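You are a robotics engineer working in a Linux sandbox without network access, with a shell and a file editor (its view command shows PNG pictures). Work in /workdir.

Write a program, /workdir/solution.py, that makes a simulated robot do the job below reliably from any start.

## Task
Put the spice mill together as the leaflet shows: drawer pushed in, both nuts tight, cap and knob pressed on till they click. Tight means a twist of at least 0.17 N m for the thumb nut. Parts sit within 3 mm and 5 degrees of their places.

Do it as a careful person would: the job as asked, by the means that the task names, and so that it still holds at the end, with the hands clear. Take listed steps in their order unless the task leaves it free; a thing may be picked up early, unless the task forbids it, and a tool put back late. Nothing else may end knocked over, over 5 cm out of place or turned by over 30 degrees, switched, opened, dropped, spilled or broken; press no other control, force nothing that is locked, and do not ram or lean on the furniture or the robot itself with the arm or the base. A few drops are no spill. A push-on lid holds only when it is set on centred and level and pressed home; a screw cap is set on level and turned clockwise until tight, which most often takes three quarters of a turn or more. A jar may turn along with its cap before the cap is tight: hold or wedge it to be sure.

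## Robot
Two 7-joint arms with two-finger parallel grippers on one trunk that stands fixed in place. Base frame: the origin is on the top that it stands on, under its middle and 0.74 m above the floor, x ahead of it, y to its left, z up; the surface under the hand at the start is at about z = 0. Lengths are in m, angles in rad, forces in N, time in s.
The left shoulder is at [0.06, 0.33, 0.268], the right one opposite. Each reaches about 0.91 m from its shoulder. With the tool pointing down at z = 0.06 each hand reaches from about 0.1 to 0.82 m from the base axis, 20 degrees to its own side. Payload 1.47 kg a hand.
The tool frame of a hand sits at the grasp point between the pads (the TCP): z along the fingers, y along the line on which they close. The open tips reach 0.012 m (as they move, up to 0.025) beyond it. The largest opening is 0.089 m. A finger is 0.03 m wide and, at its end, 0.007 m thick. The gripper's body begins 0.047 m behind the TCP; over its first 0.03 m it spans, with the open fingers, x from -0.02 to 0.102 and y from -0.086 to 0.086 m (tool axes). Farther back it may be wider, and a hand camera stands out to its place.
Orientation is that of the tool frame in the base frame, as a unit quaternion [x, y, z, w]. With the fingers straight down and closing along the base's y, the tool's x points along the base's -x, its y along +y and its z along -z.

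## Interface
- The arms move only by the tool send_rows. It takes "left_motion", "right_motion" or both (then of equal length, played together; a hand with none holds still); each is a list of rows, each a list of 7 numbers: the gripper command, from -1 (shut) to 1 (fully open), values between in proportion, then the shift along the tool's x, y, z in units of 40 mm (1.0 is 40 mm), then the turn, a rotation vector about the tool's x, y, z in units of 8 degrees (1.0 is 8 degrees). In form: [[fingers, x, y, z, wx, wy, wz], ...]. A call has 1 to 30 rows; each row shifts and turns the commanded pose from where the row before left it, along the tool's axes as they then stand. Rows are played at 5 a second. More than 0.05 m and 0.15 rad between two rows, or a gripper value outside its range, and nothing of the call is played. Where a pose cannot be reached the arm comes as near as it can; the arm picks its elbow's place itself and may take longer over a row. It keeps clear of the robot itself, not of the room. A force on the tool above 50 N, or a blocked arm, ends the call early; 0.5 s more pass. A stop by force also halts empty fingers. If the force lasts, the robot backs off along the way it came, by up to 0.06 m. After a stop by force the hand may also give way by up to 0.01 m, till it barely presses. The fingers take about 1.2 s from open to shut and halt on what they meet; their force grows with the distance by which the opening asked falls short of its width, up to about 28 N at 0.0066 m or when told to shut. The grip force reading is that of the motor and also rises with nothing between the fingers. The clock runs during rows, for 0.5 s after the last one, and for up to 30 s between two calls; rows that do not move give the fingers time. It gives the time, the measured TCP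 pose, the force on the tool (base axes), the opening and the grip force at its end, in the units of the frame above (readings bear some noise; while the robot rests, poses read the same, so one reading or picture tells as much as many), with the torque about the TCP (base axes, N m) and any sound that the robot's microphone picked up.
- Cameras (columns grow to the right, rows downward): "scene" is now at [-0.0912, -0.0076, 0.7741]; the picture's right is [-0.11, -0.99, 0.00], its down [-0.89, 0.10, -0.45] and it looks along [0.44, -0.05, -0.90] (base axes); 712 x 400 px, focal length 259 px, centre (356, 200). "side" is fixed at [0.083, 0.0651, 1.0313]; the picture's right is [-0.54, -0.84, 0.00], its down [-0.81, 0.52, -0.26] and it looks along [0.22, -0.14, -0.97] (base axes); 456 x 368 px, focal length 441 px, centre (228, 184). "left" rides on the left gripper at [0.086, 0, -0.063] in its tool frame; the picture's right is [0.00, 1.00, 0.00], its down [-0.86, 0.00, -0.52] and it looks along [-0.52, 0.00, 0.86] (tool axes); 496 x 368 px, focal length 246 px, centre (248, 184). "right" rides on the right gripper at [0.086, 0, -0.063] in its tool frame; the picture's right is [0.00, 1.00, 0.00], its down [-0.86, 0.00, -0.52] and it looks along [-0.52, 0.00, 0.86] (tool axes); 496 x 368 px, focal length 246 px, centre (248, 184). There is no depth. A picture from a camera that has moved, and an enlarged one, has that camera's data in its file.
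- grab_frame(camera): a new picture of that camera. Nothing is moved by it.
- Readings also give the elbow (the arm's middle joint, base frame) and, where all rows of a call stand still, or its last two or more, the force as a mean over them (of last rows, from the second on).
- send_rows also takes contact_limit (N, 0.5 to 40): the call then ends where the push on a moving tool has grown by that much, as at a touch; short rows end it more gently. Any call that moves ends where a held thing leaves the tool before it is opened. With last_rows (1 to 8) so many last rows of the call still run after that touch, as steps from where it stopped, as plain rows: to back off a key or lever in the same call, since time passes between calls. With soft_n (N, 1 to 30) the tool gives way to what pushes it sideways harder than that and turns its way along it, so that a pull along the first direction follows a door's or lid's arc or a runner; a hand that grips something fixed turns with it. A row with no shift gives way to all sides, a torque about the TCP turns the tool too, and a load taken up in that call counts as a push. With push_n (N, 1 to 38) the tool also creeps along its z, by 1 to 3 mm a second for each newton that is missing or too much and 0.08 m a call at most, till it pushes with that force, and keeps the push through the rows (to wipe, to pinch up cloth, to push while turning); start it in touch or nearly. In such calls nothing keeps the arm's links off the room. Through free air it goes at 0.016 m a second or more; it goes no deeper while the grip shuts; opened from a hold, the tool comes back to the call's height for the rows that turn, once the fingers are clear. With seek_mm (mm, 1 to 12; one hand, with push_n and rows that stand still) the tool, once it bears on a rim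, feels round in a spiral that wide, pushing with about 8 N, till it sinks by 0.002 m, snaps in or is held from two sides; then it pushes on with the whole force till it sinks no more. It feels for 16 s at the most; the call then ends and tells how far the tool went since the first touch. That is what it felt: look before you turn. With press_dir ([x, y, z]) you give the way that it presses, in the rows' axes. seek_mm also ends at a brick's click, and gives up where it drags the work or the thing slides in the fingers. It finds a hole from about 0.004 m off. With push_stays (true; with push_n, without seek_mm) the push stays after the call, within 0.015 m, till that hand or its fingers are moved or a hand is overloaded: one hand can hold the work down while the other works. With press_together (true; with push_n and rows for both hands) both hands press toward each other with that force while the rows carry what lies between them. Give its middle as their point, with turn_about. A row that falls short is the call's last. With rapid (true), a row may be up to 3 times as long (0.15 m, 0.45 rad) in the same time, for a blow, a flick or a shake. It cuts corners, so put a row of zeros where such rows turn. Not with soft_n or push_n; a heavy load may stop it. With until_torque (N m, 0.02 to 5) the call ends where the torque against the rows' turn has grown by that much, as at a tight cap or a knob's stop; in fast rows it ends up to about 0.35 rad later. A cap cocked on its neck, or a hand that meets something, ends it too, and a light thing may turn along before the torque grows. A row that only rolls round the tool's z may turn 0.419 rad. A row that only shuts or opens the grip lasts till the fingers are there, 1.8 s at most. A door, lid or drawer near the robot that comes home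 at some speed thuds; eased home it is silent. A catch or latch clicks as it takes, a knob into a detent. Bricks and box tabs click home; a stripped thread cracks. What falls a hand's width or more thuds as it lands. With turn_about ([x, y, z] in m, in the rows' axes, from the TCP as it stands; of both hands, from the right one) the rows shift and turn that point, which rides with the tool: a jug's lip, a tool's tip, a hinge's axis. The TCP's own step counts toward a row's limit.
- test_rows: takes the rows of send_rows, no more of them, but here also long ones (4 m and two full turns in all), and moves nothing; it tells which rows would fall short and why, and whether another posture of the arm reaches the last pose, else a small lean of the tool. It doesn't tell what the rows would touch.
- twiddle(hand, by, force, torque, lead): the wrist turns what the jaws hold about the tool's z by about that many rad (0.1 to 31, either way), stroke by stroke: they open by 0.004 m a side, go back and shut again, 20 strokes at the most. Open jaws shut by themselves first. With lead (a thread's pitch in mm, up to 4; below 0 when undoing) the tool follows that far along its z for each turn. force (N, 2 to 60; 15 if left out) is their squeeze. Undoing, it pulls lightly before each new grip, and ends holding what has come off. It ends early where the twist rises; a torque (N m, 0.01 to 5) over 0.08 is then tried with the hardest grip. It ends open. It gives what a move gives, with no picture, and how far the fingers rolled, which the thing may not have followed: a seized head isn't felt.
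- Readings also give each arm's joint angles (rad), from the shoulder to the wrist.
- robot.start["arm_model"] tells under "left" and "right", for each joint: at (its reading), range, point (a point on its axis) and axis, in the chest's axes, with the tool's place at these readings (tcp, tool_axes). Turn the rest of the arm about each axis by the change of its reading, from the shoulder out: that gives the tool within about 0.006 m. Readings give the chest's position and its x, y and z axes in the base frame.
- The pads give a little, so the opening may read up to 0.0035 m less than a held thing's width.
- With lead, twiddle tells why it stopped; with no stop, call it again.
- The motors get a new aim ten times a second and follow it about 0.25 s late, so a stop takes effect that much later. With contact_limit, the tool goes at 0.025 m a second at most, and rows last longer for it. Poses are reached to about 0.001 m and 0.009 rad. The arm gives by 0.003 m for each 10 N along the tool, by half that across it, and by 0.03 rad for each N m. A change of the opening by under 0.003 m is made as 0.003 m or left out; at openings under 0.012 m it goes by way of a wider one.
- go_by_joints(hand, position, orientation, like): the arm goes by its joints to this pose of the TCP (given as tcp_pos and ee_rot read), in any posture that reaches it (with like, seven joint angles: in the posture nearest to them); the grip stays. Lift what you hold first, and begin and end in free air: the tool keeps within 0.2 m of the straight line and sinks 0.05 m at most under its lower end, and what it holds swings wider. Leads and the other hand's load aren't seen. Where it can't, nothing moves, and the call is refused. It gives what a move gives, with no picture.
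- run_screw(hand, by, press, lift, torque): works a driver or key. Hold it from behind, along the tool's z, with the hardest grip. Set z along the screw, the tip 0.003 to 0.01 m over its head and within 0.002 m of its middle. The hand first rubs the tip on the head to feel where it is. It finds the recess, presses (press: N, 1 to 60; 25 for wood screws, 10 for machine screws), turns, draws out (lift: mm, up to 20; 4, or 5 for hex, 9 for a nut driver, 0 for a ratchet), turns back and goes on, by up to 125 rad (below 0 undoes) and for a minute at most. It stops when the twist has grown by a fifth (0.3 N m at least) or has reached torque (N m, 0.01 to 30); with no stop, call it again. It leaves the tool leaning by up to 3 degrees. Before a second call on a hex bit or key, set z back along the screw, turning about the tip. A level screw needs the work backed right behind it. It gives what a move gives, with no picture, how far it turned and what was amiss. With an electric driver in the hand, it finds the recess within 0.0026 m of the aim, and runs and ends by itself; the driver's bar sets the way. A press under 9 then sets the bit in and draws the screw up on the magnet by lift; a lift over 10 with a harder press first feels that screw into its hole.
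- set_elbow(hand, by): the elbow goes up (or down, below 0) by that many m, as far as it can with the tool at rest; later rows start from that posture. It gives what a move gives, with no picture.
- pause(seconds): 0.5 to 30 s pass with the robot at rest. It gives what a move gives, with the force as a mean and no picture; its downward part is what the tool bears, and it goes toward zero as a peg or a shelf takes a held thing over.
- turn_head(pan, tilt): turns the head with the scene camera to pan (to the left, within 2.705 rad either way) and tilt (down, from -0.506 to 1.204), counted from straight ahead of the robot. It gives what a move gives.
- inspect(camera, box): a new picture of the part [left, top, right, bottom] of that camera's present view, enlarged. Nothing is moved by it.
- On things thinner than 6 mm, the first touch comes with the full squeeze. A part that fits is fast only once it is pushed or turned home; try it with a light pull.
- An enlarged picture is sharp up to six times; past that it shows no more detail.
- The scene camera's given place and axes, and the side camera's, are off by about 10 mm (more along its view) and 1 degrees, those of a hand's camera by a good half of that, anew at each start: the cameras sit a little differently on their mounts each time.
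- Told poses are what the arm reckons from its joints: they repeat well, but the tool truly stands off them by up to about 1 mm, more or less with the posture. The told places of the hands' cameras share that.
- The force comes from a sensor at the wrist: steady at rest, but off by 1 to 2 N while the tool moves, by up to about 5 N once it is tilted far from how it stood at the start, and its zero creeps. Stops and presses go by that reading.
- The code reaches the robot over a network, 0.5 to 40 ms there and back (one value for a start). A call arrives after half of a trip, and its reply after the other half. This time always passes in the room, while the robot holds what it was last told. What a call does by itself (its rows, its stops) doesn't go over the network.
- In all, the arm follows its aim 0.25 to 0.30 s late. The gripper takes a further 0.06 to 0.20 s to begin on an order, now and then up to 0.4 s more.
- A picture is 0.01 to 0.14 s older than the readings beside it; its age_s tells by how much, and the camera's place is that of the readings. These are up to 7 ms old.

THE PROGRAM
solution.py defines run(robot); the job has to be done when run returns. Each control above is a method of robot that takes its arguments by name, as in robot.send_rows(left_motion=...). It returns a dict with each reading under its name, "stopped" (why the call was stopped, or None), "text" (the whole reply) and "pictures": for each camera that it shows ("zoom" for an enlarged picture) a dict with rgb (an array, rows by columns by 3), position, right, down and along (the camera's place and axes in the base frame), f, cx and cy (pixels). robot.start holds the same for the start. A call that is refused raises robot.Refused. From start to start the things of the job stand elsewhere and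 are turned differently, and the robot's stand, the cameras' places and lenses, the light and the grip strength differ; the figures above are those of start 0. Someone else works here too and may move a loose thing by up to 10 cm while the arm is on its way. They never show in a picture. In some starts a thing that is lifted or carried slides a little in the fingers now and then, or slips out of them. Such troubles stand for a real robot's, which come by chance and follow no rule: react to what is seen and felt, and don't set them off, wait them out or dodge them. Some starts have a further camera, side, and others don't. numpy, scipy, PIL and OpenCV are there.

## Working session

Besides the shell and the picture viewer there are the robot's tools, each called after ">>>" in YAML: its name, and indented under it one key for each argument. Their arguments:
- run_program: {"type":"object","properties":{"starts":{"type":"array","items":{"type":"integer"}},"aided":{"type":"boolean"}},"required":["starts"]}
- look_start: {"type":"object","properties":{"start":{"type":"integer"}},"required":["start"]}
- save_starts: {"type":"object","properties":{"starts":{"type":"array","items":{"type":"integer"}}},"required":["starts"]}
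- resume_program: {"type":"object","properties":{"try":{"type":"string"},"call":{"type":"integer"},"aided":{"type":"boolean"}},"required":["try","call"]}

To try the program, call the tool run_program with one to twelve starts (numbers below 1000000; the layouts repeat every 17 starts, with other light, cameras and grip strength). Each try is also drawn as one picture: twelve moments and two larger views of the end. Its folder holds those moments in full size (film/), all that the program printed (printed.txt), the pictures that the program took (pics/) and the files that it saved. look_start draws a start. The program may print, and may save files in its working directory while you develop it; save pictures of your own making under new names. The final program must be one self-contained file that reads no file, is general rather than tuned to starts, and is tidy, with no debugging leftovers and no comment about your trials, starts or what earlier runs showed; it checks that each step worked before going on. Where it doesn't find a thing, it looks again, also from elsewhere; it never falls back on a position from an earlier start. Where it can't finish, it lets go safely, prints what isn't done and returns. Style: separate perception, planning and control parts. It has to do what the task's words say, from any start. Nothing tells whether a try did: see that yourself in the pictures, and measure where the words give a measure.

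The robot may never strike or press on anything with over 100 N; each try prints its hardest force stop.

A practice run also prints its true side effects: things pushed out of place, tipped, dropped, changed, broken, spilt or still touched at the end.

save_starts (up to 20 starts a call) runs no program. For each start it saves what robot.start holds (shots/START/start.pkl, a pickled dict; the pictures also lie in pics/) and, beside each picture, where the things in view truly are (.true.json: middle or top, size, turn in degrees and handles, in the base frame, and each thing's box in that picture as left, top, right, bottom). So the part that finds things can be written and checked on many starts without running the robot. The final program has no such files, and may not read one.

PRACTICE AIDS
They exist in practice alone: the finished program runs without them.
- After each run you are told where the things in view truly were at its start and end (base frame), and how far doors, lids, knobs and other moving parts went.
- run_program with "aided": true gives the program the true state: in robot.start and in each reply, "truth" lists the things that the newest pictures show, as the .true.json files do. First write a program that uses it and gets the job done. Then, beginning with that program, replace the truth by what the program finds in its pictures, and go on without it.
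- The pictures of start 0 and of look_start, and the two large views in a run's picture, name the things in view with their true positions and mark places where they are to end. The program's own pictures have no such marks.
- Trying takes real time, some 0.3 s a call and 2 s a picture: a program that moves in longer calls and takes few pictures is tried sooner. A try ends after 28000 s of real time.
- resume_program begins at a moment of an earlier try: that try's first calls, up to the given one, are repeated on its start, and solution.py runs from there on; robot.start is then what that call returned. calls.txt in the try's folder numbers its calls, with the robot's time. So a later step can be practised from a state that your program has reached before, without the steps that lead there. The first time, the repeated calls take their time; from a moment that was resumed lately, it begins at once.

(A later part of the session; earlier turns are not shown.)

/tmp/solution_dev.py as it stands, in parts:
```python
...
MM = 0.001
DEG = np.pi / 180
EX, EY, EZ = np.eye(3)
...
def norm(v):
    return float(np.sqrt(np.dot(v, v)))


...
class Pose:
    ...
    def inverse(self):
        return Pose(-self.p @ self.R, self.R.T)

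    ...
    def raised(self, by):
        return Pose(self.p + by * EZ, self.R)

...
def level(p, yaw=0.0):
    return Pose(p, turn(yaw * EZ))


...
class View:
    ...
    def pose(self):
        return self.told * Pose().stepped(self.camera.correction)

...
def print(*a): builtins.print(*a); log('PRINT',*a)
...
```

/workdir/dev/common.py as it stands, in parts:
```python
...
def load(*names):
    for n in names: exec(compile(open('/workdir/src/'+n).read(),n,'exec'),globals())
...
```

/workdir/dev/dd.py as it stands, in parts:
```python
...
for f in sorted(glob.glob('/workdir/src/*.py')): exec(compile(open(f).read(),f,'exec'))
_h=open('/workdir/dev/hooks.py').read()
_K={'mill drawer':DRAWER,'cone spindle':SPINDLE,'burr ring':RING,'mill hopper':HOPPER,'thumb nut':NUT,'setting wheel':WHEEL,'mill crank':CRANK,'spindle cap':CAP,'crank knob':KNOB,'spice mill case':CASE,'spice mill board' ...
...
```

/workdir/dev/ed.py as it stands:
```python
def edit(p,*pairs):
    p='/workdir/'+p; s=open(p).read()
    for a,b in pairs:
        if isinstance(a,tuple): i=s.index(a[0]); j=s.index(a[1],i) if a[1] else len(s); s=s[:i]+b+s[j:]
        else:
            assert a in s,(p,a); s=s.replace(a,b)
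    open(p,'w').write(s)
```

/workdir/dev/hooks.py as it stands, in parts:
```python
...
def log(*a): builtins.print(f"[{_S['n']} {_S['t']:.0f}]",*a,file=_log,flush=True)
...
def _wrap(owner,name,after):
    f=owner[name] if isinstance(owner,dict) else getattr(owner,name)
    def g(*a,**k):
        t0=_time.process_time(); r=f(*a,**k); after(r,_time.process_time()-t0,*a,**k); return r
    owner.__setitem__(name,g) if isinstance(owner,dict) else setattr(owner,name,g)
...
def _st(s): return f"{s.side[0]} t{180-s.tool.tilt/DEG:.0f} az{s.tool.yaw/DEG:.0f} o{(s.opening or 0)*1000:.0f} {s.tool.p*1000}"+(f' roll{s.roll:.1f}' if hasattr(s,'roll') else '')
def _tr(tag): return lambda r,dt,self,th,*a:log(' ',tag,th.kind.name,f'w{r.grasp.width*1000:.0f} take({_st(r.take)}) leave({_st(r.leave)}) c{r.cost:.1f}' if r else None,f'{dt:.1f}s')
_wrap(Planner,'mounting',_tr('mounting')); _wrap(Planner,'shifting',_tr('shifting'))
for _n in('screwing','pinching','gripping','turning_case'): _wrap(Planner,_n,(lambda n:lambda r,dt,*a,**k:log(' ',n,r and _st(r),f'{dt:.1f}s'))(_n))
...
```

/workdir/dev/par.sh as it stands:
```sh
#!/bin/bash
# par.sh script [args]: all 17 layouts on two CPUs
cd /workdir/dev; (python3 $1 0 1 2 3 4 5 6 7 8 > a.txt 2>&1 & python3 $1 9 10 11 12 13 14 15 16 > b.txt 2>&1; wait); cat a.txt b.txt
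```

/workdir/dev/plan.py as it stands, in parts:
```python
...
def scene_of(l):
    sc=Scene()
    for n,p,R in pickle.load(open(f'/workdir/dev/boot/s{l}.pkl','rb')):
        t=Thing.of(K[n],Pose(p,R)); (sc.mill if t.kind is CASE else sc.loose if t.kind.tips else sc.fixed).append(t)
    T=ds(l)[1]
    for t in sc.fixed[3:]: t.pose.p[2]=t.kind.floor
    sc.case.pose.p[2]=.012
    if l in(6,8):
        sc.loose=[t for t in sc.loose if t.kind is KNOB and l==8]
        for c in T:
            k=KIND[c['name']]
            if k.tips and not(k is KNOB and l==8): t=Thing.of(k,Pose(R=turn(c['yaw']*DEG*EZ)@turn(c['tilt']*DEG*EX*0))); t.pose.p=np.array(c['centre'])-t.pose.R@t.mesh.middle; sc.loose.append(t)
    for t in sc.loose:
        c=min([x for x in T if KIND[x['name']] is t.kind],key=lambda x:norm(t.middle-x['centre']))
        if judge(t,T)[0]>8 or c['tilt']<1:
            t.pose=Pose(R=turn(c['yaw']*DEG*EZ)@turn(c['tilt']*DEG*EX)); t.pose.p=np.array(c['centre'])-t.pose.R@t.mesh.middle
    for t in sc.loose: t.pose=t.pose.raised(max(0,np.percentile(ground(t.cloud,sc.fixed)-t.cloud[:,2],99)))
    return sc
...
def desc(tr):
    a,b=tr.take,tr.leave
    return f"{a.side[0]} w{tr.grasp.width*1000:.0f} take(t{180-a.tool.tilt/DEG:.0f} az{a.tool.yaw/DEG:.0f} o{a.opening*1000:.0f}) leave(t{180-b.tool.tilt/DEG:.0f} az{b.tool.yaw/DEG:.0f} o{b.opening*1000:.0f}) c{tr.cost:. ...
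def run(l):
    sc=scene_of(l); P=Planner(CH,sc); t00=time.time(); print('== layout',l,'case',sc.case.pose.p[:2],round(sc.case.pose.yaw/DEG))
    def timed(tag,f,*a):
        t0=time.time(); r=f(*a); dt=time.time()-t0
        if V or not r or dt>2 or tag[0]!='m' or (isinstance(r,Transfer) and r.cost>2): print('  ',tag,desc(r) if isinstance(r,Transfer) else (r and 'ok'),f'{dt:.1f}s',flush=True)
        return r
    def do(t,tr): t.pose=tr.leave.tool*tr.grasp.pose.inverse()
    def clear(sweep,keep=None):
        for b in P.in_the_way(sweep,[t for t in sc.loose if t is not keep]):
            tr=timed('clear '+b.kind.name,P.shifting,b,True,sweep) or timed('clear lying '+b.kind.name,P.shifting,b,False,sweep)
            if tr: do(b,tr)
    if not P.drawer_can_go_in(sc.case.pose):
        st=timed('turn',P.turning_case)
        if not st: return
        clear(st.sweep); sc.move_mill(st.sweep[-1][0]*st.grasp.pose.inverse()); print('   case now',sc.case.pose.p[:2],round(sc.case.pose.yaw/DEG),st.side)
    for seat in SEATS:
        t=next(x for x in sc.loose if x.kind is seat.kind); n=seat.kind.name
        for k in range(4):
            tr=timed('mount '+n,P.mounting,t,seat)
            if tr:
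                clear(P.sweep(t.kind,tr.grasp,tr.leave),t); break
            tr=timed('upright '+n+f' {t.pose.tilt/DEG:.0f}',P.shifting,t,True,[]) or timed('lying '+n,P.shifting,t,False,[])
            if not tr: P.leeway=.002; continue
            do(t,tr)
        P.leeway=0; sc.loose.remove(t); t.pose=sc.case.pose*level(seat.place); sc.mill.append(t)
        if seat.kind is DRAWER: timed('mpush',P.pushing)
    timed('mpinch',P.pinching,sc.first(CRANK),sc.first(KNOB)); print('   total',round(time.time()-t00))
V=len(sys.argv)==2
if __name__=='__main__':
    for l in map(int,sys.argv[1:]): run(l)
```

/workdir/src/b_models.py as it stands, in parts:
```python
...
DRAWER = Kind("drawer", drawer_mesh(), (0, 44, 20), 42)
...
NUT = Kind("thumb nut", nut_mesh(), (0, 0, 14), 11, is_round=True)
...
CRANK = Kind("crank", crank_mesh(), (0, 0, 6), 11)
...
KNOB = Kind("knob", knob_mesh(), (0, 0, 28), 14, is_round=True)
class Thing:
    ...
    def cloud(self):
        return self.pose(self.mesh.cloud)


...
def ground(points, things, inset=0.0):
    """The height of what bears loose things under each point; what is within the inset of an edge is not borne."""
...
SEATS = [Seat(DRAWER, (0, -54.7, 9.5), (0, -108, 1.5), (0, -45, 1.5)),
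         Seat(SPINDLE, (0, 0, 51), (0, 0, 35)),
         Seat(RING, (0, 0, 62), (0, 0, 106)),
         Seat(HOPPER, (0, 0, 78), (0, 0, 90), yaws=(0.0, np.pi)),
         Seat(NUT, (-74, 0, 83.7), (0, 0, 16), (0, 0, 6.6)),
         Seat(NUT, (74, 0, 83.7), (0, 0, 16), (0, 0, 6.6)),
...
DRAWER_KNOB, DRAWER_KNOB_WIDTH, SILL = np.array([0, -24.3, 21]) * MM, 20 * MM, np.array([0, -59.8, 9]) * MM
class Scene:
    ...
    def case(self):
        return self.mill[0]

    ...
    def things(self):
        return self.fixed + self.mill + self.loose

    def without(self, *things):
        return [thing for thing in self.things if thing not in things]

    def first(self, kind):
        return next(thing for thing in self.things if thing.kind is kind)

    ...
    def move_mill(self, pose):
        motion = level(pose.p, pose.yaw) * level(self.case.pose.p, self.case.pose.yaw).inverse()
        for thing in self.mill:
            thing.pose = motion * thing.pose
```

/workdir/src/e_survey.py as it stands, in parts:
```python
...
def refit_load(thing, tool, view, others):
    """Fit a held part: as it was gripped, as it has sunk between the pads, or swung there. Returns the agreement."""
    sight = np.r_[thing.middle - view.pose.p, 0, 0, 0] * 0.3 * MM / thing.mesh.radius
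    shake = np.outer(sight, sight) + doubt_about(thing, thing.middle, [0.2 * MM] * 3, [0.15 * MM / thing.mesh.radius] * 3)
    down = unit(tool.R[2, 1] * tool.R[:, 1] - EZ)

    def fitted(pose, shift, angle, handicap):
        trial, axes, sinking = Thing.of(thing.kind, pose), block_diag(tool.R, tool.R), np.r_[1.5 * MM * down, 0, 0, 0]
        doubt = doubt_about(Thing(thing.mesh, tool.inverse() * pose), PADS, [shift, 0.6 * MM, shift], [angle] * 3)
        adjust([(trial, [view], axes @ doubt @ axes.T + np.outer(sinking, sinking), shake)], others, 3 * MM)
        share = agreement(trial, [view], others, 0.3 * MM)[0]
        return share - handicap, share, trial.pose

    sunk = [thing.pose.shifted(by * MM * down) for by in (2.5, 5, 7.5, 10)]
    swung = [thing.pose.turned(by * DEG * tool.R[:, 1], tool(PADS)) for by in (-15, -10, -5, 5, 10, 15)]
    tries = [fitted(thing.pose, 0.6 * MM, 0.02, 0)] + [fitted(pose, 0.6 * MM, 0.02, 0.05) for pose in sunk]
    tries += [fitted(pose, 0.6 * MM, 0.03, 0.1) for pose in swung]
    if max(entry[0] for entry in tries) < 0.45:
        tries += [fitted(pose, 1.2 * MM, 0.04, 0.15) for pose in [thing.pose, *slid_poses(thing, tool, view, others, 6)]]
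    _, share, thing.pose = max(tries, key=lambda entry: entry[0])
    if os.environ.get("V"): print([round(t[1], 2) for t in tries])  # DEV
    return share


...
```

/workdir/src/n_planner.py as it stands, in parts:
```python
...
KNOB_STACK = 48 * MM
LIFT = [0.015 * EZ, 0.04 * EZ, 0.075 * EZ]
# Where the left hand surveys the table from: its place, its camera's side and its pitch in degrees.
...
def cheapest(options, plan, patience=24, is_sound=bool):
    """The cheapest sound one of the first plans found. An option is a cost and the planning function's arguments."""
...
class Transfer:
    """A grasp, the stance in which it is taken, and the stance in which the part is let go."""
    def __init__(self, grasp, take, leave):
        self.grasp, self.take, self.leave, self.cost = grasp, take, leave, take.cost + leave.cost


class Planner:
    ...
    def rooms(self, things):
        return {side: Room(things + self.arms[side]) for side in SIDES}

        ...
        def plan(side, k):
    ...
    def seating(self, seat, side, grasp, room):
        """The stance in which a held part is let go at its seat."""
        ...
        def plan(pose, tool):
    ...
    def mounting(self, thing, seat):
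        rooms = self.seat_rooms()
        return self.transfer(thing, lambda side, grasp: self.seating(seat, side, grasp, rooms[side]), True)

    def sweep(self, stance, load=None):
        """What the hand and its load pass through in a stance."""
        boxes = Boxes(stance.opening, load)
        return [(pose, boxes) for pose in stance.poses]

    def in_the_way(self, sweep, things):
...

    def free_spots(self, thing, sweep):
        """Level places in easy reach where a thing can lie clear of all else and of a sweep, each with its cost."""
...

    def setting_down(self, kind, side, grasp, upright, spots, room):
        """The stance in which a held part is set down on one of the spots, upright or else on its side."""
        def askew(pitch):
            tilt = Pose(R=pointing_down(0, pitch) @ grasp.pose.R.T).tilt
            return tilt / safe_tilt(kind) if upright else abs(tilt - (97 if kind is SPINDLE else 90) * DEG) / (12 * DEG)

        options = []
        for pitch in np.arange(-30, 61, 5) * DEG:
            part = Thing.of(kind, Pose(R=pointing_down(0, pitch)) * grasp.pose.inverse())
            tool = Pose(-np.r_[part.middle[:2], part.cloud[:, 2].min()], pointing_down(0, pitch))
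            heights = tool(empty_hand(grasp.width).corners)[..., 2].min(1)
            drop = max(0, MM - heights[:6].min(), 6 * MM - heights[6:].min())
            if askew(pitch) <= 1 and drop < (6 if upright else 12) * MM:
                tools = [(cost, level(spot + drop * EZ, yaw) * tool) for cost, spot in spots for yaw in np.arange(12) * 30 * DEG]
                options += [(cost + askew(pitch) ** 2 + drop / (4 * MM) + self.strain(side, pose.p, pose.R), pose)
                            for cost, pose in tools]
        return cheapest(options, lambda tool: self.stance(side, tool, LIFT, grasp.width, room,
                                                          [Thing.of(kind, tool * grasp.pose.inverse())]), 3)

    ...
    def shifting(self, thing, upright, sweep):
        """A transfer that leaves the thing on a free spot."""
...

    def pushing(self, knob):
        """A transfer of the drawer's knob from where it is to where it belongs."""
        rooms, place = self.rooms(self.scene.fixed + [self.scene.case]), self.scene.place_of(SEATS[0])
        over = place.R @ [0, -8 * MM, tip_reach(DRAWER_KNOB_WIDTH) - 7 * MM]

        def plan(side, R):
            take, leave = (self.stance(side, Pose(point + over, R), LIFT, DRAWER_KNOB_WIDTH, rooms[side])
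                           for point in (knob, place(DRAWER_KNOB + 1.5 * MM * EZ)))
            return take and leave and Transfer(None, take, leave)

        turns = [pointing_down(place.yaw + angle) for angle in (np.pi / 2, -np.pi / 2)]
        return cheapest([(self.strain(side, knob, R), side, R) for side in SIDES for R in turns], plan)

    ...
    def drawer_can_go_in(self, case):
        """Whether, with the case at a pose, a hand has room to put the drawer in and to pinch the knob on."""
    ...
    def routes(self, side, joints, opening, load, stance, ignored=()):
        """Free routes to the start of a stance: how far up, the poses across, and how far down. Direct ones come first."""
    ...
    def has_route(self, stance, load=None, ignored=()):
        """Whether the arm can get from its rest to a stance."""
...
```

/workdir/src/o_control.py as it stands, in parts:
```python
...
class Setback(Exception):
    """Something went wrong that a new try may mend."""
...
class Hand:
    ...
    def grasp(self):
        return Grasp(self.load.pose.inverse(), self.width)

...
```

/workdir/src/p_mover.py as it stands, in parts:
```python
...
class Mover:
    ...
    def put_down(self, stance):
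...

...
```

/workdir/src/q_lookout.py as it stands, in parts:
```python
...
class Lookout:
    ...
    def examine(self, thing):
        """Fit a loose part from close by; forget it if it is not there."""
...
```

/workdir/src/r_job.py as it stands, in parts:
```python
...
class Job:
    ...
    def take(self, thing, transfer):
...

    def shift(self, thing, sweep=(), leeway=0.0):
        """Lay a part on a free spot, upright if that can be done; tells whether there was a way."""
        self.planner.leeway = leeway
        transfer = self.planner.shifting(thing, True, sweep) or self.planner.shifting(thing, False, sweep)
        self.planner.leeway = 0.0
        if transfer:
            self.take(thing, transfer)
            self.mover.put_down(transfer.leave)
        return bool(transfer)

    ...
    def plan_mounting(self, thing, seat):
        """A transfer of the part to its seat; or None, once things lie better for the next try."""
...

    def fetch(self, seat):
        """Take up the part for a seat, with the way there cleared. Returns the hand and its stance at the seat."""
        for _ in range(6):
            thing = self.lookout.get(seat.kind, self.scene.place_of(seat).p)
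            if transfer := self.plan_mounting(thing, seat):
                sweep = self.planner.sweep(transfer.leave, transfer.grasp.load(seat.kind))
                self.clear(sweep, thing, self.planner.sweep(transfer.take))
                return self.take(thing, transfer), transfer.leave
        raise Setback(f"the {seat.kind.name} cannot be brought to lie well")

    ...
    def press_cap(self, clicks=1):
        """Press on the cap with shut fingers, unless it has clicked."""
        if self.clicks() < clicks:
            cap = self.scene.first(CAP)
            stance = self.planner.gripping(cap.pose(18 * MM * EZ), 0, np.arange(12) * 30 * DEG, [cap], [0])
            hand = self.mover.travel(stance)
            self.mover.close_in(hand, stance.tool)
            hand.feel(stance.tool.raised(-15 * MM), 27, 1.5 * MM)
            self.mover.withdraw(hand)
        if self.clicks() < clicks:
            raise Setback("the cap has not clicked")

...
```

View /tmp/m.png

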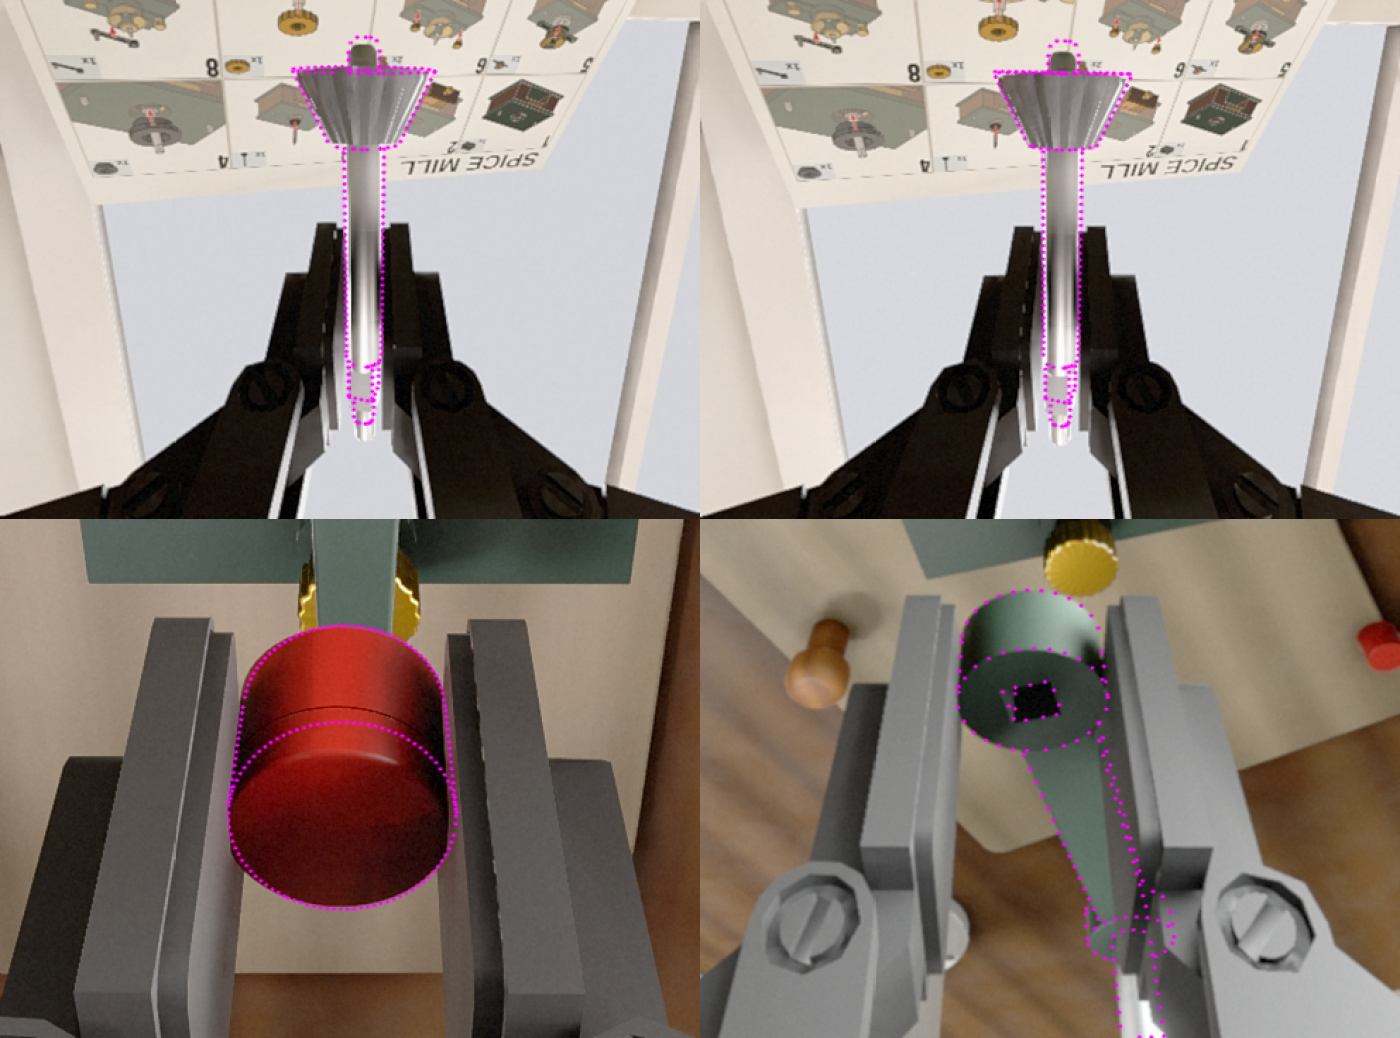

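```bash
cd /workdir && cat > /tmp/e.py <<'E'
import sys; sys.path.insert(0,'/workdir/dev')
from ed import edit
edit('src/e_survey.py',('fitted(pose, 0.6 * MM, 0.03, 0.1) for pose in swung','fitted(pose, 0.6 * MM, 0.03, 2.5 * MM / thing.mesh.radius) for pose in swung'))
edit('dev/plan.py',(('def run(l):',None),'''def run(l):
    sc=scene_of(l); P=Planner(CH,sc); t00=time.time(); print('== layout',l,'case',sc.case.pose.p[:2],round(sc.case.pose.yaw/DEG))
    def timed(tag,f,*a):
        t0=time.time(); r=f(*a); dt=time.time()-t0
        if V or not r or dt>8 or tag[0]!='m' or (isinstance(r,Transfer) and r.cost>3): print('  ',tag,desc(r) if isinstance(r,Transfer) else (r and 'ok'),f'{dt:.1f}s',flush=True)
        return r
    def do(t,tr):
        if not any(P.routes(tr.take.side,tr.take.joints,tr.grasp.width,tr.grasp.load(t.kind),tr.leave,[t])): print('     NO ROUTE',t.kind.name,desc(tr))
        t.pose=tr.leave.tool*tr.grasp.pose.inverse()
    def clear(sweep,keep=None,also=()):
        for b in P.in_the_way(sweep,[t for t in sc.loose if t is not keep]):
            tr=timed('clear '+b.kind.name,P.shifting,b,True,[*sweep,*also]) or timed('clear lying '+b.kind.name,P.shifting,b,False,[*sweep,*also])
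            if tr: do(b,tr)
    if not P.drawer_can_go_in(sc.case.pose):
        st=timed('turn',P.turning_case)
        if not st: return
        clear(st.sweep); sc.move_mill(st.sweep[-1][0]*st.grasp.pose.inverse()); print('   case now',sc.case.pose.p[:2],round(sc.case.pose.yaw/DEG),st.side)
    for seat in SEATS:
        t=next(x for x in sc.loose if x.kind is seat.kind); n=seat.kind.name
        for k in range(4):
            timed('mview '+n,P.viewpoint,t,[])
            tr=timed('mount '+n,P.mounting,t,seat)
            if tr:
                clear(P.sweep(tr.leave,tr.grasp.load(t.kind)),t,P.sweep(tr.take)); do(t,tr); break
            tr=timed('upright '+n+f' {t.pose.tilt/DEG:.0f}',P.shifting,t,True,[]) or timed('lying '+n,P.shifting,t,False,[])
            if not tr: P.leeway=.002; continue
            do(t,tr)
        else: print('     FAILED',n)
        P.leeway=0; sc.loose.remove(t); t.pose=sc.case.pose*level(seat.place); sc.mill.append(t)
        if seat.kind is DRAWER: timed('mpush',P.pushing,t.pose(DRAWER_KNOB-.045*EY))
        if seat.kind is NUT: timed('mscrew',P.screwing,seat,t)
    s=timed('mpinch',P.pinching,sc.first(CRANK),sc.first(KNOB)); print('   pinch',s and (np.round(s.joints,1).tolist(),P.has_route(s)),'total',round(time.time()-t00),flush=True)
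V=len(sys.argv)==2
if __name__=='__main__':
    for l in map(int,sys.argv[1:]): run(l)
'''))
E
python3 /tmp/e.py; head -5 dev/dims.py dev/common.py | cut -c1-200; timeout 570 dev/par.sh plan.py | cut -c1-170
```

```text
==> dev/dims.py <==
from vis import *
import inspect
def defaults(f): return {k:float(p.default) for k,p in inspect.signature(f).parameters.items() if isinstance(p.default,(int,float))}
def fitdims(groups,dims,free,cams=(),sched=((.5,4),(.25,4),(.25,3),(.25,3),(.25,3),(.25,2),(.25,2)),sig=1.5):
    """groups: (builder, thing, views, doubt6, shake, others)"""

==> dev/common.py <==
import sys, json, pickle, glob, time, os
import numpy as np, cv2
from scipy.spatial.transform import Rotation
np.set_printoptions(precision=3,suppress=True,linewidth=170)
def load(*names):
== layout 0 case [ 0.379 -0.03 ] -90
   clear thumb nut r w23 take(t0 az176 o39) leave(t0 az0 o39) c1.2 5.6s
   mount burr ring l w55 take(t30 az-7 o71) leave(t30 az-120 o63) c3.3 7.5s
   mount hopper r w23 take(t0 az114 o31) leave(t0 az-0 o31) c1.7 8.8s
   mount cap r w20 take(t0 az4 o36) leave(t90 az-22 o32) c5.6 1.9s
   pinch ([-0.2, 0.2, -0.1, 2.3, 1.2, 1.9, -1.0], True) total 43
== layout 1 case [0.38 0.02] -90
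   mount drawer l w5 take(t0 az-84 o21) leave(t0 az-0 o17) c3.3 3.2s
   mount spindle None 3.8s
   upright spindle 98 None 3.0s
   lying spindle l w34 take(t7 az178 o50) leave(t10 az30 o50) c6.1 4.9s
   mount spindle r w10 take(t50 az30 o26) leave(t45 az-15 o22) c3.8 6.1s
   mount burr ring l w55 take(t30 az-3 o71) leave(t30 az-120 o63) c3.3 5.4s
   mount setting wheel None 0.2s
   upright setting wheel 0 None 0.2s
   lying setting wheel None 0.2s
   mount setting wheel l w33 take(t0 az112 o49) leave(t0 az-45 o45) c3.4 0.8s
   pinch ([-0.0, 0.1, -0.1, 2.4, 1.3, 1.8, -1.0], True) total 47
== layout 2 case [ 0.332 -0.042] -91
   mount drawer r w5 take(t14 az71 o21) leave(t0 az-1 o17) c5.3 3.6s
   clear thumb nut l w23 take(t0 az-162 o39) leave(t0 az0 o39) c1.2 4.0s
   clear thumb nut r w23 take(t1 az3 o31) leave(t0 az-30 o39) c2.1 4.1s
   mount burr ring l w55 take(t30 az-11 o71) leave(t30 az-121 o63) c3.3 6.8s
   mount knob l w30 take(t34 az166 o46) leave(t45 az29 o42) c3.2 5.0s
   pinch ([-0.2, 0.0, -0.1, 2.5, 1.1, 1.9, -1.0], True) total 36
== layout 3 case [0.38  0.019] -90
   mount drawer None 4.2s
   upright drawer 11 r w80 take(t37 az-20 o89) leave(t25 az-30 o89) c3.5 8.3s
   clear thumb nut r w23 take(t0 az178 o39) leave(t0 az30 o39) c1.5 4.9s
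   clear cap l w20 take(t0 az-141 o36) leave(t0 az30 o36) c1.1 2.3s
   mount burr ring l w55 take(t34 az-87 o71) leave(t30 az-120 o63) c3.6 8.9s
   mount knob r w30 take(t51 az-164 o46) leave(t30 az45 o42) c4.1 2.2s
   pinch ([-0.0, 0.1, -0.1, 2.4, 1.3, 1.8, -1.0], True) total 46
== layout 4 case [0.376 0.012] -89
   clear thumb nut r w23 take(t0 az66 o39) leave(t0 az30 o39) c1.1 2.6s
   mount spindle None 0.9s
   upright spindle 101 None 0.9s
   lying spindle None 0.9s
   mount spindle None 1.1s
   upright spindle 101 None 1.2s
   lying spindle l w10 take(t15 az153 o26) leave(t10 az30 o26) c5.3 0.7s
   mount spindle r w10 take(t50 az30 o26) leave(t45 az106 o22) c3.8 5.1s
   mount burr ring l w55 take(t30 az-10 o71) leave(t30 az-119 o63) c3.3 8.2s
   mount cap None 1.8s
   upright cap 115 None 1.9s
   lying cap l w20 take(t10 az5 o28) leave(t10 az-60 o36) c2.5 5.2s
   mount cap r w20 take(t65 az120 o36) leave(t30 az76 o32) c3.7 4.8s
   pinch ([-0.1, 0.1, -0.1, 2.3, 1.2, 1.8, -1.0], True) total 53
== layout 5 case [0.41  0.047] -107
   clear hopper r w23 take(t0 az114 o31) leave(t0 az-30 o31) c2.2 7.0s
   clear knob r w30 take(t0 az55 o46) leave(t0 az30 o46) c1.1 1.9s
   mount spindle l w10 take(t47 az61 o26) leave(t30 az-2 o22) c4.2 3.3s
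   mount burr ring l w55 take(t30 az-8 o71) leave(t30 az28 o67) c3.3 3.6s
   pinch ([0.1, -0.1, -0.1, 2.7, 1.6, 1.6, -1.0], True) total 33
== layout 6 case [0.385 0.053] -91
   mount drawer l w5 take(t0 az-17 o21) leave(t0 az-1 o17) c3.6 6.4s
   clear knob r w30 take(t0 az32 o46) leave(t0 az30 o46) c1.2 3.1s
   mount burr ring l w55 take(t30 az-3 o71) leave(t30 az-121 o63) c3.3 9.6s
   pinch ([0.0, 0.1, -0.1, 2.4, 1.3, 1.7, -0.9], True) total 34
== layout 7 case [0.373 0.048] 14
   clear setting wheel r w33 take(t0 az83 o49) leave(t0 az0 o49) c1.5 2.0s
   mount burr ring l w55 take(t30 az-16 o71) leave(t30 az-16 o63) c3.2 8.9s
   mount thumb nut None 1.2s
   upright thumb nut 179 None 1.9s
   lying thumb nut r w23 take(t31 az92 o39) leave(t50 az120 o39) c5.8 1.9s
   mount thumb nut None 6.5s
   upright thumb nut 100 None 7.8s
   lying thumb nut l w23 take(t10 az-60 o39) leave(t0 az-60 o39) c1.1 3.7s
   mount thumb nut None 1.7s
   upright thumb nut 90 None 2.7s
   lying thumb nut r w23 take(t0 az120 o39) leave(t0 az30 o39) c1.0 4.3s
   mount thumb nut None 1.7s
   upright thumb nut 90 r w23 take(t30 az30 o39) leave(t55 az120 o39) c3.0 3.8s
     FAILED thumb nut
   pinch ([-0.1, 0.3, -0.1, 2.1, 1.3, 1.8, 2.3], True) total 68
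== layout 8 case [0.381 0.013] -91
   clear thumb nut l w23 take(t0 az-163 o39) leave(t0 az0 o39) c1.2 3.5s
   clear thumb nut l w23 take(t15 az-4 o39) leave(t15 az-60 o39) c1.6 4.8s
   mount burr ring l w55 take(t30 az-5 o71) leave(t30 az-121 o63) c3.3 8.7s
   mount knob l w30 take(t63 az-1 o46) leave(t15 az-46 o42) c3.5 4.0s
   pinch ([-0.1, 0.1, -0.1, 2.4, 1.3, 1.8, -1.0], True) total 34
== layout 9 case [0.38  0.013] 102
   turn ok 1.7s
   case now [0.38  0.013] -90 right
   clear knob r w30 take(t0 az68 o46) leave(t0 az0 o46) c1.2 3.9s
   mount spindle l w10 take(t28 az43 o18) leave(t75 az45 o22) c5.6 2.9s
   mount burr ring l w55 take(t30 az-7 o71) leave(t30 az-120 o63) c3.3 11.6s
   mount hopper r w23 take(t0 az6 o31) leave(t0 az15 o31) c1.7 8.6s
   pinch ([-0.1, 0.1, -0.1, 2.3, 1.2, 1.8, -1.0], True) total 49
== layout 10 case [0.365 0.064] 88
   turn ok 1.9s
   case now [0.365 0.064] -90 left
   mount drawer l w5 take(t0 az-64 o21) leave(t0 az-180 o17) c3.3 6.4s
   clear knob r w30 take(t0 az74 o46) leave(t0 az0 o46) c1.2 1.3s
   mount burr ring l w55 take(t30 az21 o71) leave(t30 az-120 o63) c3.3 5.3s
   mount thumb nut None 4.1s
   upright thumb nut 32 l w23 take(t17 az-172 o31) leave(t15 az0 o39) c2.6 7.5s
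   mount setting wheel l w33 take(t15 az156 o49) leave(t30 az-45 o45) c4.1 0.9s
   pinch ([0.1, 0.1, -0.1, 2.4, 1.4, 1.7, -1.0], True) total 42
== layout 11 case [0.395 0.071] -89
   clear cap r w20 take(t0 az178 o36) leave(t0 az30 o36) c1.1 5.3s
   clear knob r w30 take(t0 az71 o46) leave(t0 az0 o46) c1.2 1.9s
   mount burr ring l w55 take(t30 az24 o71) leave(t30 az-119 o63) c3.3 9.6s
   mount thumb nut None 1.3s
   upright thumb nut 179 None 1.7s
   lying thumb nut l w23 take(t30 az-88 o39) leave(t50 az-60 o39) c5.7 1.6s
   mount thumb nut None 8.0s
   upright thumb nut 100 l w23 take(t40 az-60 o39) leave(t55 az-60 o39) c3.8 3.5s
   pinch ([0.1, 0.2, -0.1, 2.3, 1.4, 1.7, -0.9], True) total 50
== layout 12 case [0.372 0.044] -89
   clear thumb nut l w23 take(t15 az10 o39) leave(t15 az-30 o39) c1.7 3.9s
   clear cap r w20 take(t0 az60 o36) leave(t0 az0 o36) c1.9 1.7s
   mount burr ring l w55 take(t30 az-0 o71) leave(t30 az-119 o63) c3.3 7.2s
   pinch ([0.0, 0.1, -0.1, 2.4, 1.3, 1.8, -1.0], True) total 33
== layout 13 case [0.374 0.038] -88
   clear thumb nut r w23 take(t0 az64 o39) leave(t0 az0 o39) c1.1 2.5s
   mount burr ring l w55 take(t30 az6 o71) leave(t30 az-118 o63) c3.3 9.2s
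   pinch ([0.0, 0.1, -0.1, 2.3, 1.3, 1.8, -1.0], True) total 33
== layout 14 case [0.38 0.02] -90
   clear cap r w20 take(t0 az-175 o36) leave(t0 az0 o36) c1.2 5.7s
   mount burr ring l w55 take(t30 az24 o71) leave(t30 az-120 o63) c3.3 8.5s
   pinch ([-0.0, 0.1, -0.1, 2.3, 1.3, 1.8, -1.0], True) total 30
== layout 15 case [ 0.313 -0.075] -11
   mount drawer None 3.7s
   upright drawer 0 l w80 take(t15 az-0 o89) leave(t15 az0 o89) c2.9 7.6s
   clear thumb nut l w23 take(t0 az-71 o39) leave(t0 az0 o39) c1.2 1.7s
   mount burr ring l w55 take(t7 az144 o71) leave(t30 az-41 o63) c3.4 12.2s
   mount cap None 0.9s
   upright cap 89 r w20 take(t29 az-88 o36) leave(t45 az-60 o36) c4.9 0.9s
   pinch ([-0.1, 0.2, -0.1, 2.2, 1.2, 1.9, 2.2], True) total 50
== layout 16 case [0.38  0.008] -88
   mount drawer l w5 take(t0 az-19 o21) leave(t0 az2 o17) c3.4 5.2s
   clear thumb nut r w23 take(t0 az171 o39) leave(t0 az0 o39) c1.2 5.1s
   clear thumb nut l w23 take(t0 az-171 o39) leave(t0 az0 o39) c1.2 5.6s
   clear cap l w20 take(t0 az-86 o36) leave(t0 az-90 o36) c1.0 1.7s
   mount burr ring l w55 take(t30 az-8 o71) leave(t30 az-118 o63) c3.3 9.6s
   pinch ([-0.1, 0.2, -0.1, 2.3, 1.2, 1.8, -1.0], True) total 42
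```

```bash
cd /workdir && cat > /tmp/e.py <<'E'
import sys; sys.path.insert(0,'/workdir/dev')
from ed import edit
edit('src/n_planner.py',
 ('def setting_down(self, kind, side, grasp, upright, spots, room):','def setting_down(self, kind, side, grasp, upright, spots, room, yaws=CLOCK):'),
 ('''                tools = [(cost, level(spot + drop * EZ, yaw) * tool) for cost, spot in spots for yaw in np.arange(12) * 30 * DEG]''',
  '''                tools = [(cost, level(spot + drop * EZ, yaw) * tool) for cost, spot in spots for yaw in yaws]'''),
 ('LIFT = [','CLOCK = np.arange(12) * 30 * DEG\nLIFT = ['),
 ('''    def pushing(self, knob):''','''    def turning_over(self, thing, seat):
        """A transfer that lays a part on its side, pointing the way that suits its next move best."""
        first, before = self.shifting(thing, False, ()), thing.pose
        if not first:
            return None
        side, grasp = first.take.side, first.grasp
        spots, room = self.free_spots(thing, ()), self.rooms(self.scene.without(thing))[side]

        def plan(yaw):
            leave = self.setting_down(thing.kind, side, grasp, False, spots, room, [yaw])
            if not leave:
                return None
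            thing.pose = leave.tool * grasp.pose.inverse()
            thing.pose = thing.pose.raised((ground(thing.cloud, self.scene.fixed) - thing.cloud[:, 2]).max())
            direct = seat.kind is not NUT and self.mounting(thing, seat)
            sequel, thing.pose = direct or self.shifting(thing, True, ()), before
            leave.cost += sequel.cost + 3 * (not direct) if sequel else 20
            return Transfer(grasp, first.take, leave)

        return cheapest([(0, yaw) for yaw in np.arange(8) * 45 * DEG], plan) or first

    def pushing(self, knob):'''),
)
edit('src/r_job.py',
 (('    def shift(self, thing, sweep','    def fetch'),'''    def carry(self, thing, transfer):
        self.take(thing, transfer)
        self.mover.put_down(transfer.leave)

    def shift(self, thing, sweep=()):
        """Lay a part on a free spot, upright if that can be done; tells whether there was a way."""
        planner = self.planner
        transfer = planner.at_a_pinch(lambda: planner.shifting(thing, True, sweep) or planner.shifting(thing, False, sweep))
        if transfer:
            self.carry(thing, transfer)
        return bool(transfer)

    def clear(self, sweep, keep=None, also_free=()):
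        """Move loose parts out of a sweep."""
        for thing in self.planner.in_the_way(sweep, [thing for thing in self.scene.loose if thing is not keep]):
            if self.lookout.examine(thing) and self.planner.in_the_way(sweep, [thing]):
                if not self.shift(thing, [*sweep, *also_free]):
                    raise Setback(f"the {thing.kind.name} is in the way and cannot be taken")

    def make_room(self, thing):
        """When there is no way to take a part: allow the stances that were ruled out, or move a neighbour off."""
        if self.planner.barred:
            self.planner.barred = []
            return
        for other in sorted(self.scene.loose, key=lambda other: norm(other.middle - thing.middle))[1:3]:
            if norm(other.middle - thing.middle) < 0.12 and self.lookout.examine(other) and self.shift(other):
                return
        raise Setback(f"there is no way to take the {thing.kind.name}")

'''),
 ('''            if transfer := self.plan_mounting(thing, seat):
                sweep''','''            transfer = self.planner.next_move(thing, seat)
            if not transfer:
                self.make_room(thing)
            elif not transfer.mounts:
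                self.carry(thing, transfer)
            else:
                sweep'''),
 ('np.arange(12) * 30 * DEG, [cap]','CLOCK, [cap]'),
)
edit('src/n_planner.py',
 ('''        self.grasp, self.take, self.leave, self.cost = grasp, take, leave, take.cost + leave.cost
''','''        self.grasp, self.take, self.leave, self.cost = grasp, take, leave, take.cost + leave.cost
        self.mounts = False
'''),
 ('''        return self.transfer(thing, lambda side, grasp: self.seating(seat, side, grasp, rooms[side]), True)
''','''        transfer = self.transfer(thing, lambda side, grasp: self.seating(seat, side, grasp, rooms[side]), True)
        if transfer:
            transfer.mounts = True
        return transfer
'''),
 ('''    def pushing(self, knob):''','''    def at_a_pinch(self, plan):
        """What a planning function finds; if it finds nothing, what it finds when the hand may brush past things."""
        found = plan()
        if not found:
            self.leeway = 2 * MM
            found, self.leeway = plan(), 0.0
        return found

    def next_move(self, thing, seat):
        """The transfer that mounts a part, or else one that leaves it lying better for that."""
        return self.at_a_pinch(lambda: self.mounting(thing, seat) or self.shifting(thing, True, ())
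                               or self.turning_over(thing, seat))

    def pushing(self, knob):'''),
)
edit('dev/plan.py',(("            tr=timed('mount '+n,P.mounting","        else: print('     FAILED'"),'''            tr=timed('mount '+n+f' {t.pose.tilt/DEG:.0f}',P.next_move,t,seat)
            if not tr: break
            if tr.mounts:
                clear(P.sweep(tr.leave,tr.grasp.load(t.kind)),t,P.sweep(tr.take)); do(t,tr); break
            do(t,tr); t.pose=t.pose.raised((ground(t.cloud,sc.fixed)-t.cloud[:,2]).max()); print('      shifted to',t.middle)
'''),("r.cost>3)","(r.cost>3.5 or not r.mounts))"))
edit('dev/hooks.py',("_wrap(Planner,'mounting',_tr('mounting')); _wrap(Planner,'shifting',_tr('shifting'))",
"_wrap(Planner,'at_a_pinch',lambda r,dt,self,plan:log('  plan',f'{\"mount\" if r.mounts else \"shift\"} w{r.grasp.width*1000:.0f} take({_st(r.take)}) leave({_st(r.leave)}) c{r.cost:.1f}' if r else None,f'{dt:.1f}s'))"))
E
python3 /tmp/e.py; cd dev; (timeout 550 python3 plan.py 1 4 15 > a.txt 2>&1 & timeout 550 python3 plan.py 7 11 3 > b.txt 2>&1; wait); cat a.txt b.txt | cut -c1-170
```

```text
== layout 1 case [0.38 0.02] -90
Traceback (most recent call last):
  File "/workdir/dev/plan.py", line 66, in <module>
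    for l in map(int,sys.argv[1:]): run(l)
                                    ~~~^^^
  File "/workdir/dev/plan.py", line 61, in run
    if seat.kind is DRAWER: timed('mpush',P.pushing,t.pose(DRAWER_KNOB-.045*EY))
                            ~~~~~^^^^^^^^^^^^^^^^^^^^^^^^^^^^^^^^^^^^^^^^^^^^^^^
  File "/workdir/dev/plan.py", line 37, in timed
    if V or not r or dt>8 or tag[0]!='m' or (isinstance(r,Transfer) and (r.cost>3.5 or not r.mounts)): print('  ',tag,desc(r) if isinstance(r,Transfer) else (r and 'ok'),
                                                                                                                      ~~~~^^^
  File "/workdir/dev/plan.py", line 32, in desc
    return f"{a.side[0]} w{tr.grasp.width*1000:.0f} take(t{180-a.tool.tilt/DEG:.0f} az{a.tool.yaw/DEG:.0f} o{a.opening*1000:.0f}) leave(t{180-b.tool.tilt/DEG:.0f} az{b.to
                           ^^^^^^^^^^^^^^
AttributeError: 'NoneType' object has no attribute 'width'
== layout 7 case [0.373 0.048] 14
   clear setting wheel r w33 take(t0 az83 o49) leave(t0 az0 o49) c1.5 1.9s
Traceback (most recent call last):
  File "/workdir/dev/plan.py", line 66, in <module>
    for l in map(int,sys.argv[1:]): run(l)
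                                    ~~~^^^
  File "/workdir/dev/plan.py", line 61, in run
    if seat.kind is DRAWER: timed('mpush',P.pushing,t.pose(DRAWER_KNOB-.045*EY))
                            ~~~~~^^^^^^^^^^^^^^^^^^^^^^^^^^^^^^^^^^^^^^^^^^^^^^^
  File "/workdir/dev/plan.py", line 37, in timed
    if V or not r or dt>8 or tag[0]!='m' or (isinstance(r,Transfer) and (r.cost>3.5 or not r.mounts)): print('  ',tag,desc(r) if isinstance(r,Transfer) else (r and 'ok'),
                                                                                                                      ~~~~^^^
  File "/workdir/dev/plan.py", line 32, in desc
    return f"{a.side[0]} w{tr.grasp.width*1000:.0f} take(t{180-a.tool.tilt/DEG:.0f} az{a.tool.yaw/DEG:.0f} o{a.opening*1000:.0f}) leave(t{180-b.tool.tilt/DEG:.0f} az{b.to
                           ^^^^^^^^^^^^^^
AttributeError: 'NoneType' object has no attribute 'width'
```

```bash
cd /workdir/dev; sed -i 's/(isinstance(r,Transfer) and (r.cost>3.5 or not r.mounts))/(isinstance(r,Transfer) and r.grasp and (r.cost>3.5 or not r.mounts))/' plan.py; (timeout 560 python3 plan.py 1 4 15 > a.txt 2>&1 & timeout 560 python3 plan.py 7 11 3 > b.txt 2>&1; wait); cat a.txt b.txt | cut -c1-170
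```

```text
== layout 1 case [0.38 0.02] -90
   mount spindle 98 l w34 take(t7 az178 o50) leave(t5 az90 o50) c4.7 39.9s
      shifted to [0.4   0.45  0.012]
   mount hopper 0 l w23 take(t15 az-9 o31) leave(t15 az-15 o31) c2.3 8.5s
   pinch ([-0.0, 0.1, -0.1, 2.4, 1.3, 1.8, -1.0], True) total 86
== layout 4 case [0.376 0.012] -89
   clear thumb nut r w23 take(t0 az66 o39) leave(t0 az30 o39) c1.1 3.3s
   mount spindle 101 l w10 take(t15 az153 o26) leave(t5 az90 o26) c6.4 52.5s
      shifted to [0.4   0.45  0.012]
   mount burr ring 0 l w55 take(t30 az-10 o71) leave(t30 az-119 o63) c3.3 10.2s
   mount cap 115 l w20 take(t10 az5 o28) leave(t10 az-45 o36) c5.5 68.8s
      shifted to [ 0.385 -0.21   0.023]
   mount cap 95 r w20 take(t65 az135 o36) leave(t30 az76 o32) c3.7 8.2s
   pinch ([-0.1, 0.1, -0.1, 2.3, 1.2, 1.8, -1.0], True) total 170
== layout 15 case [ 0.313 -0.075] -11
   mount drawer 0 l w80 take(t15 az-0 o89) leave(t15 az0 o89) c2.9 15.3s
      shifted to [0.415 0.405 0.021]
   clear thumb nut l w23 take(t0 az-71 o39) leave(t0 az0 o39) c1.2 1.9s
   mount burr ring 29 l w55 take(t7 az144 o71) leave(t30 az-41 o63) c3.4 15.4s
   mount cap 89 r w20 take(t29 az-88 o36) leave(t45 az-60 o36) c4.9 2.1s
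      shifted to [ 0.46 -0.45  0.01]
   pinch ([-0.1, 0.2, -0.1, 2.2, 1.2, 1.9, 2.2], True) total 59
== layout 7 case [0.373 0.048] 14
   clear setting wheel r w33 take(t0 az83 o49) leave(t0 az0 o49) c1.5 1.9s
   mount burr ring 0 l w55 take(t30 az-16 o71) leave(t30 az-16 o63) c3.2 8.6s
   mount hopper 0 r w23 take(t0 az15 o31) leave(t0 az119 o31) c1.8 10.2s
   mount thumb nut 179 r w23 take(t31 az92 o39) leave(t50 az45 o39) c11.1 43.7s
      shifted to [0.37  0.255 0.025]
   mount thumb nut 100 l w23 take(t55 az-135 o39) leave(t30 az-30 o39) c3.6 10.8s
      shifted to [0.4   0.27  0.025]
   pinch ([-0.1, 0.3, -0.1, 2.1, 1.3, 1.8, 2.3], True) total 108
== layout 11 case [0.395 0.071] -89
   clear cap r w20 take(t0 az178 o36) leave(t0 az30 o36) c1.1 8.1s
   clear knob r w30 take(t0 az71 o46) leave(t0 az0 o46) c1.2 2.9s
   mount burr ring 0 l w55 take(t30 az24 o71) leave(t30 az-119 o63) c3.3 15.6s
   mount thumb nut 179 l w23 take(t30 az-88 o39) leave(t50 az-45 o39) c11.0 60.0s
      shifted to [ 0.295 -0.135  0.025]
   mount thumb nut 100 r w23 take(t55 az135 o39) leave(t30 az30 o39) c3.6 12.1s
      shifted to [ 0.295 -0.135  0.025]
   pinch ([0.1, 0.2, -0.1, 2.3, 1.4, 1.7, -0.9], True) total 123
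== layout 3 case [0.38  0.019] -90
   mount drawer 11 r w80 take(t37 az-20 o89) leave(t25 az-30 o89) c3.5 16.9s
      shifted to [ 0.4   -0.435  0.024]
   clear thumb nut r w23 take(t0 az178 o39) leave(t0 az30 o39) c1.5 6.7s
   clear cap l w20 take(t0 az-141 o36) leave(t0 az30 o36) c1.1 3.6s
   mount burr ring 64 l w55 take(t34 az-87 o71) leave(t30 az-120 o63) c3.6 11.6s
   mount knob 80 r w30 take(t51 az-164 o46) leave(t30 az45 o42) c4.1 2.9s
   pinch ([-0.0, 0.1, -0.1, 2.4, 1.3, 1.8, -1.0], True) total 60
```

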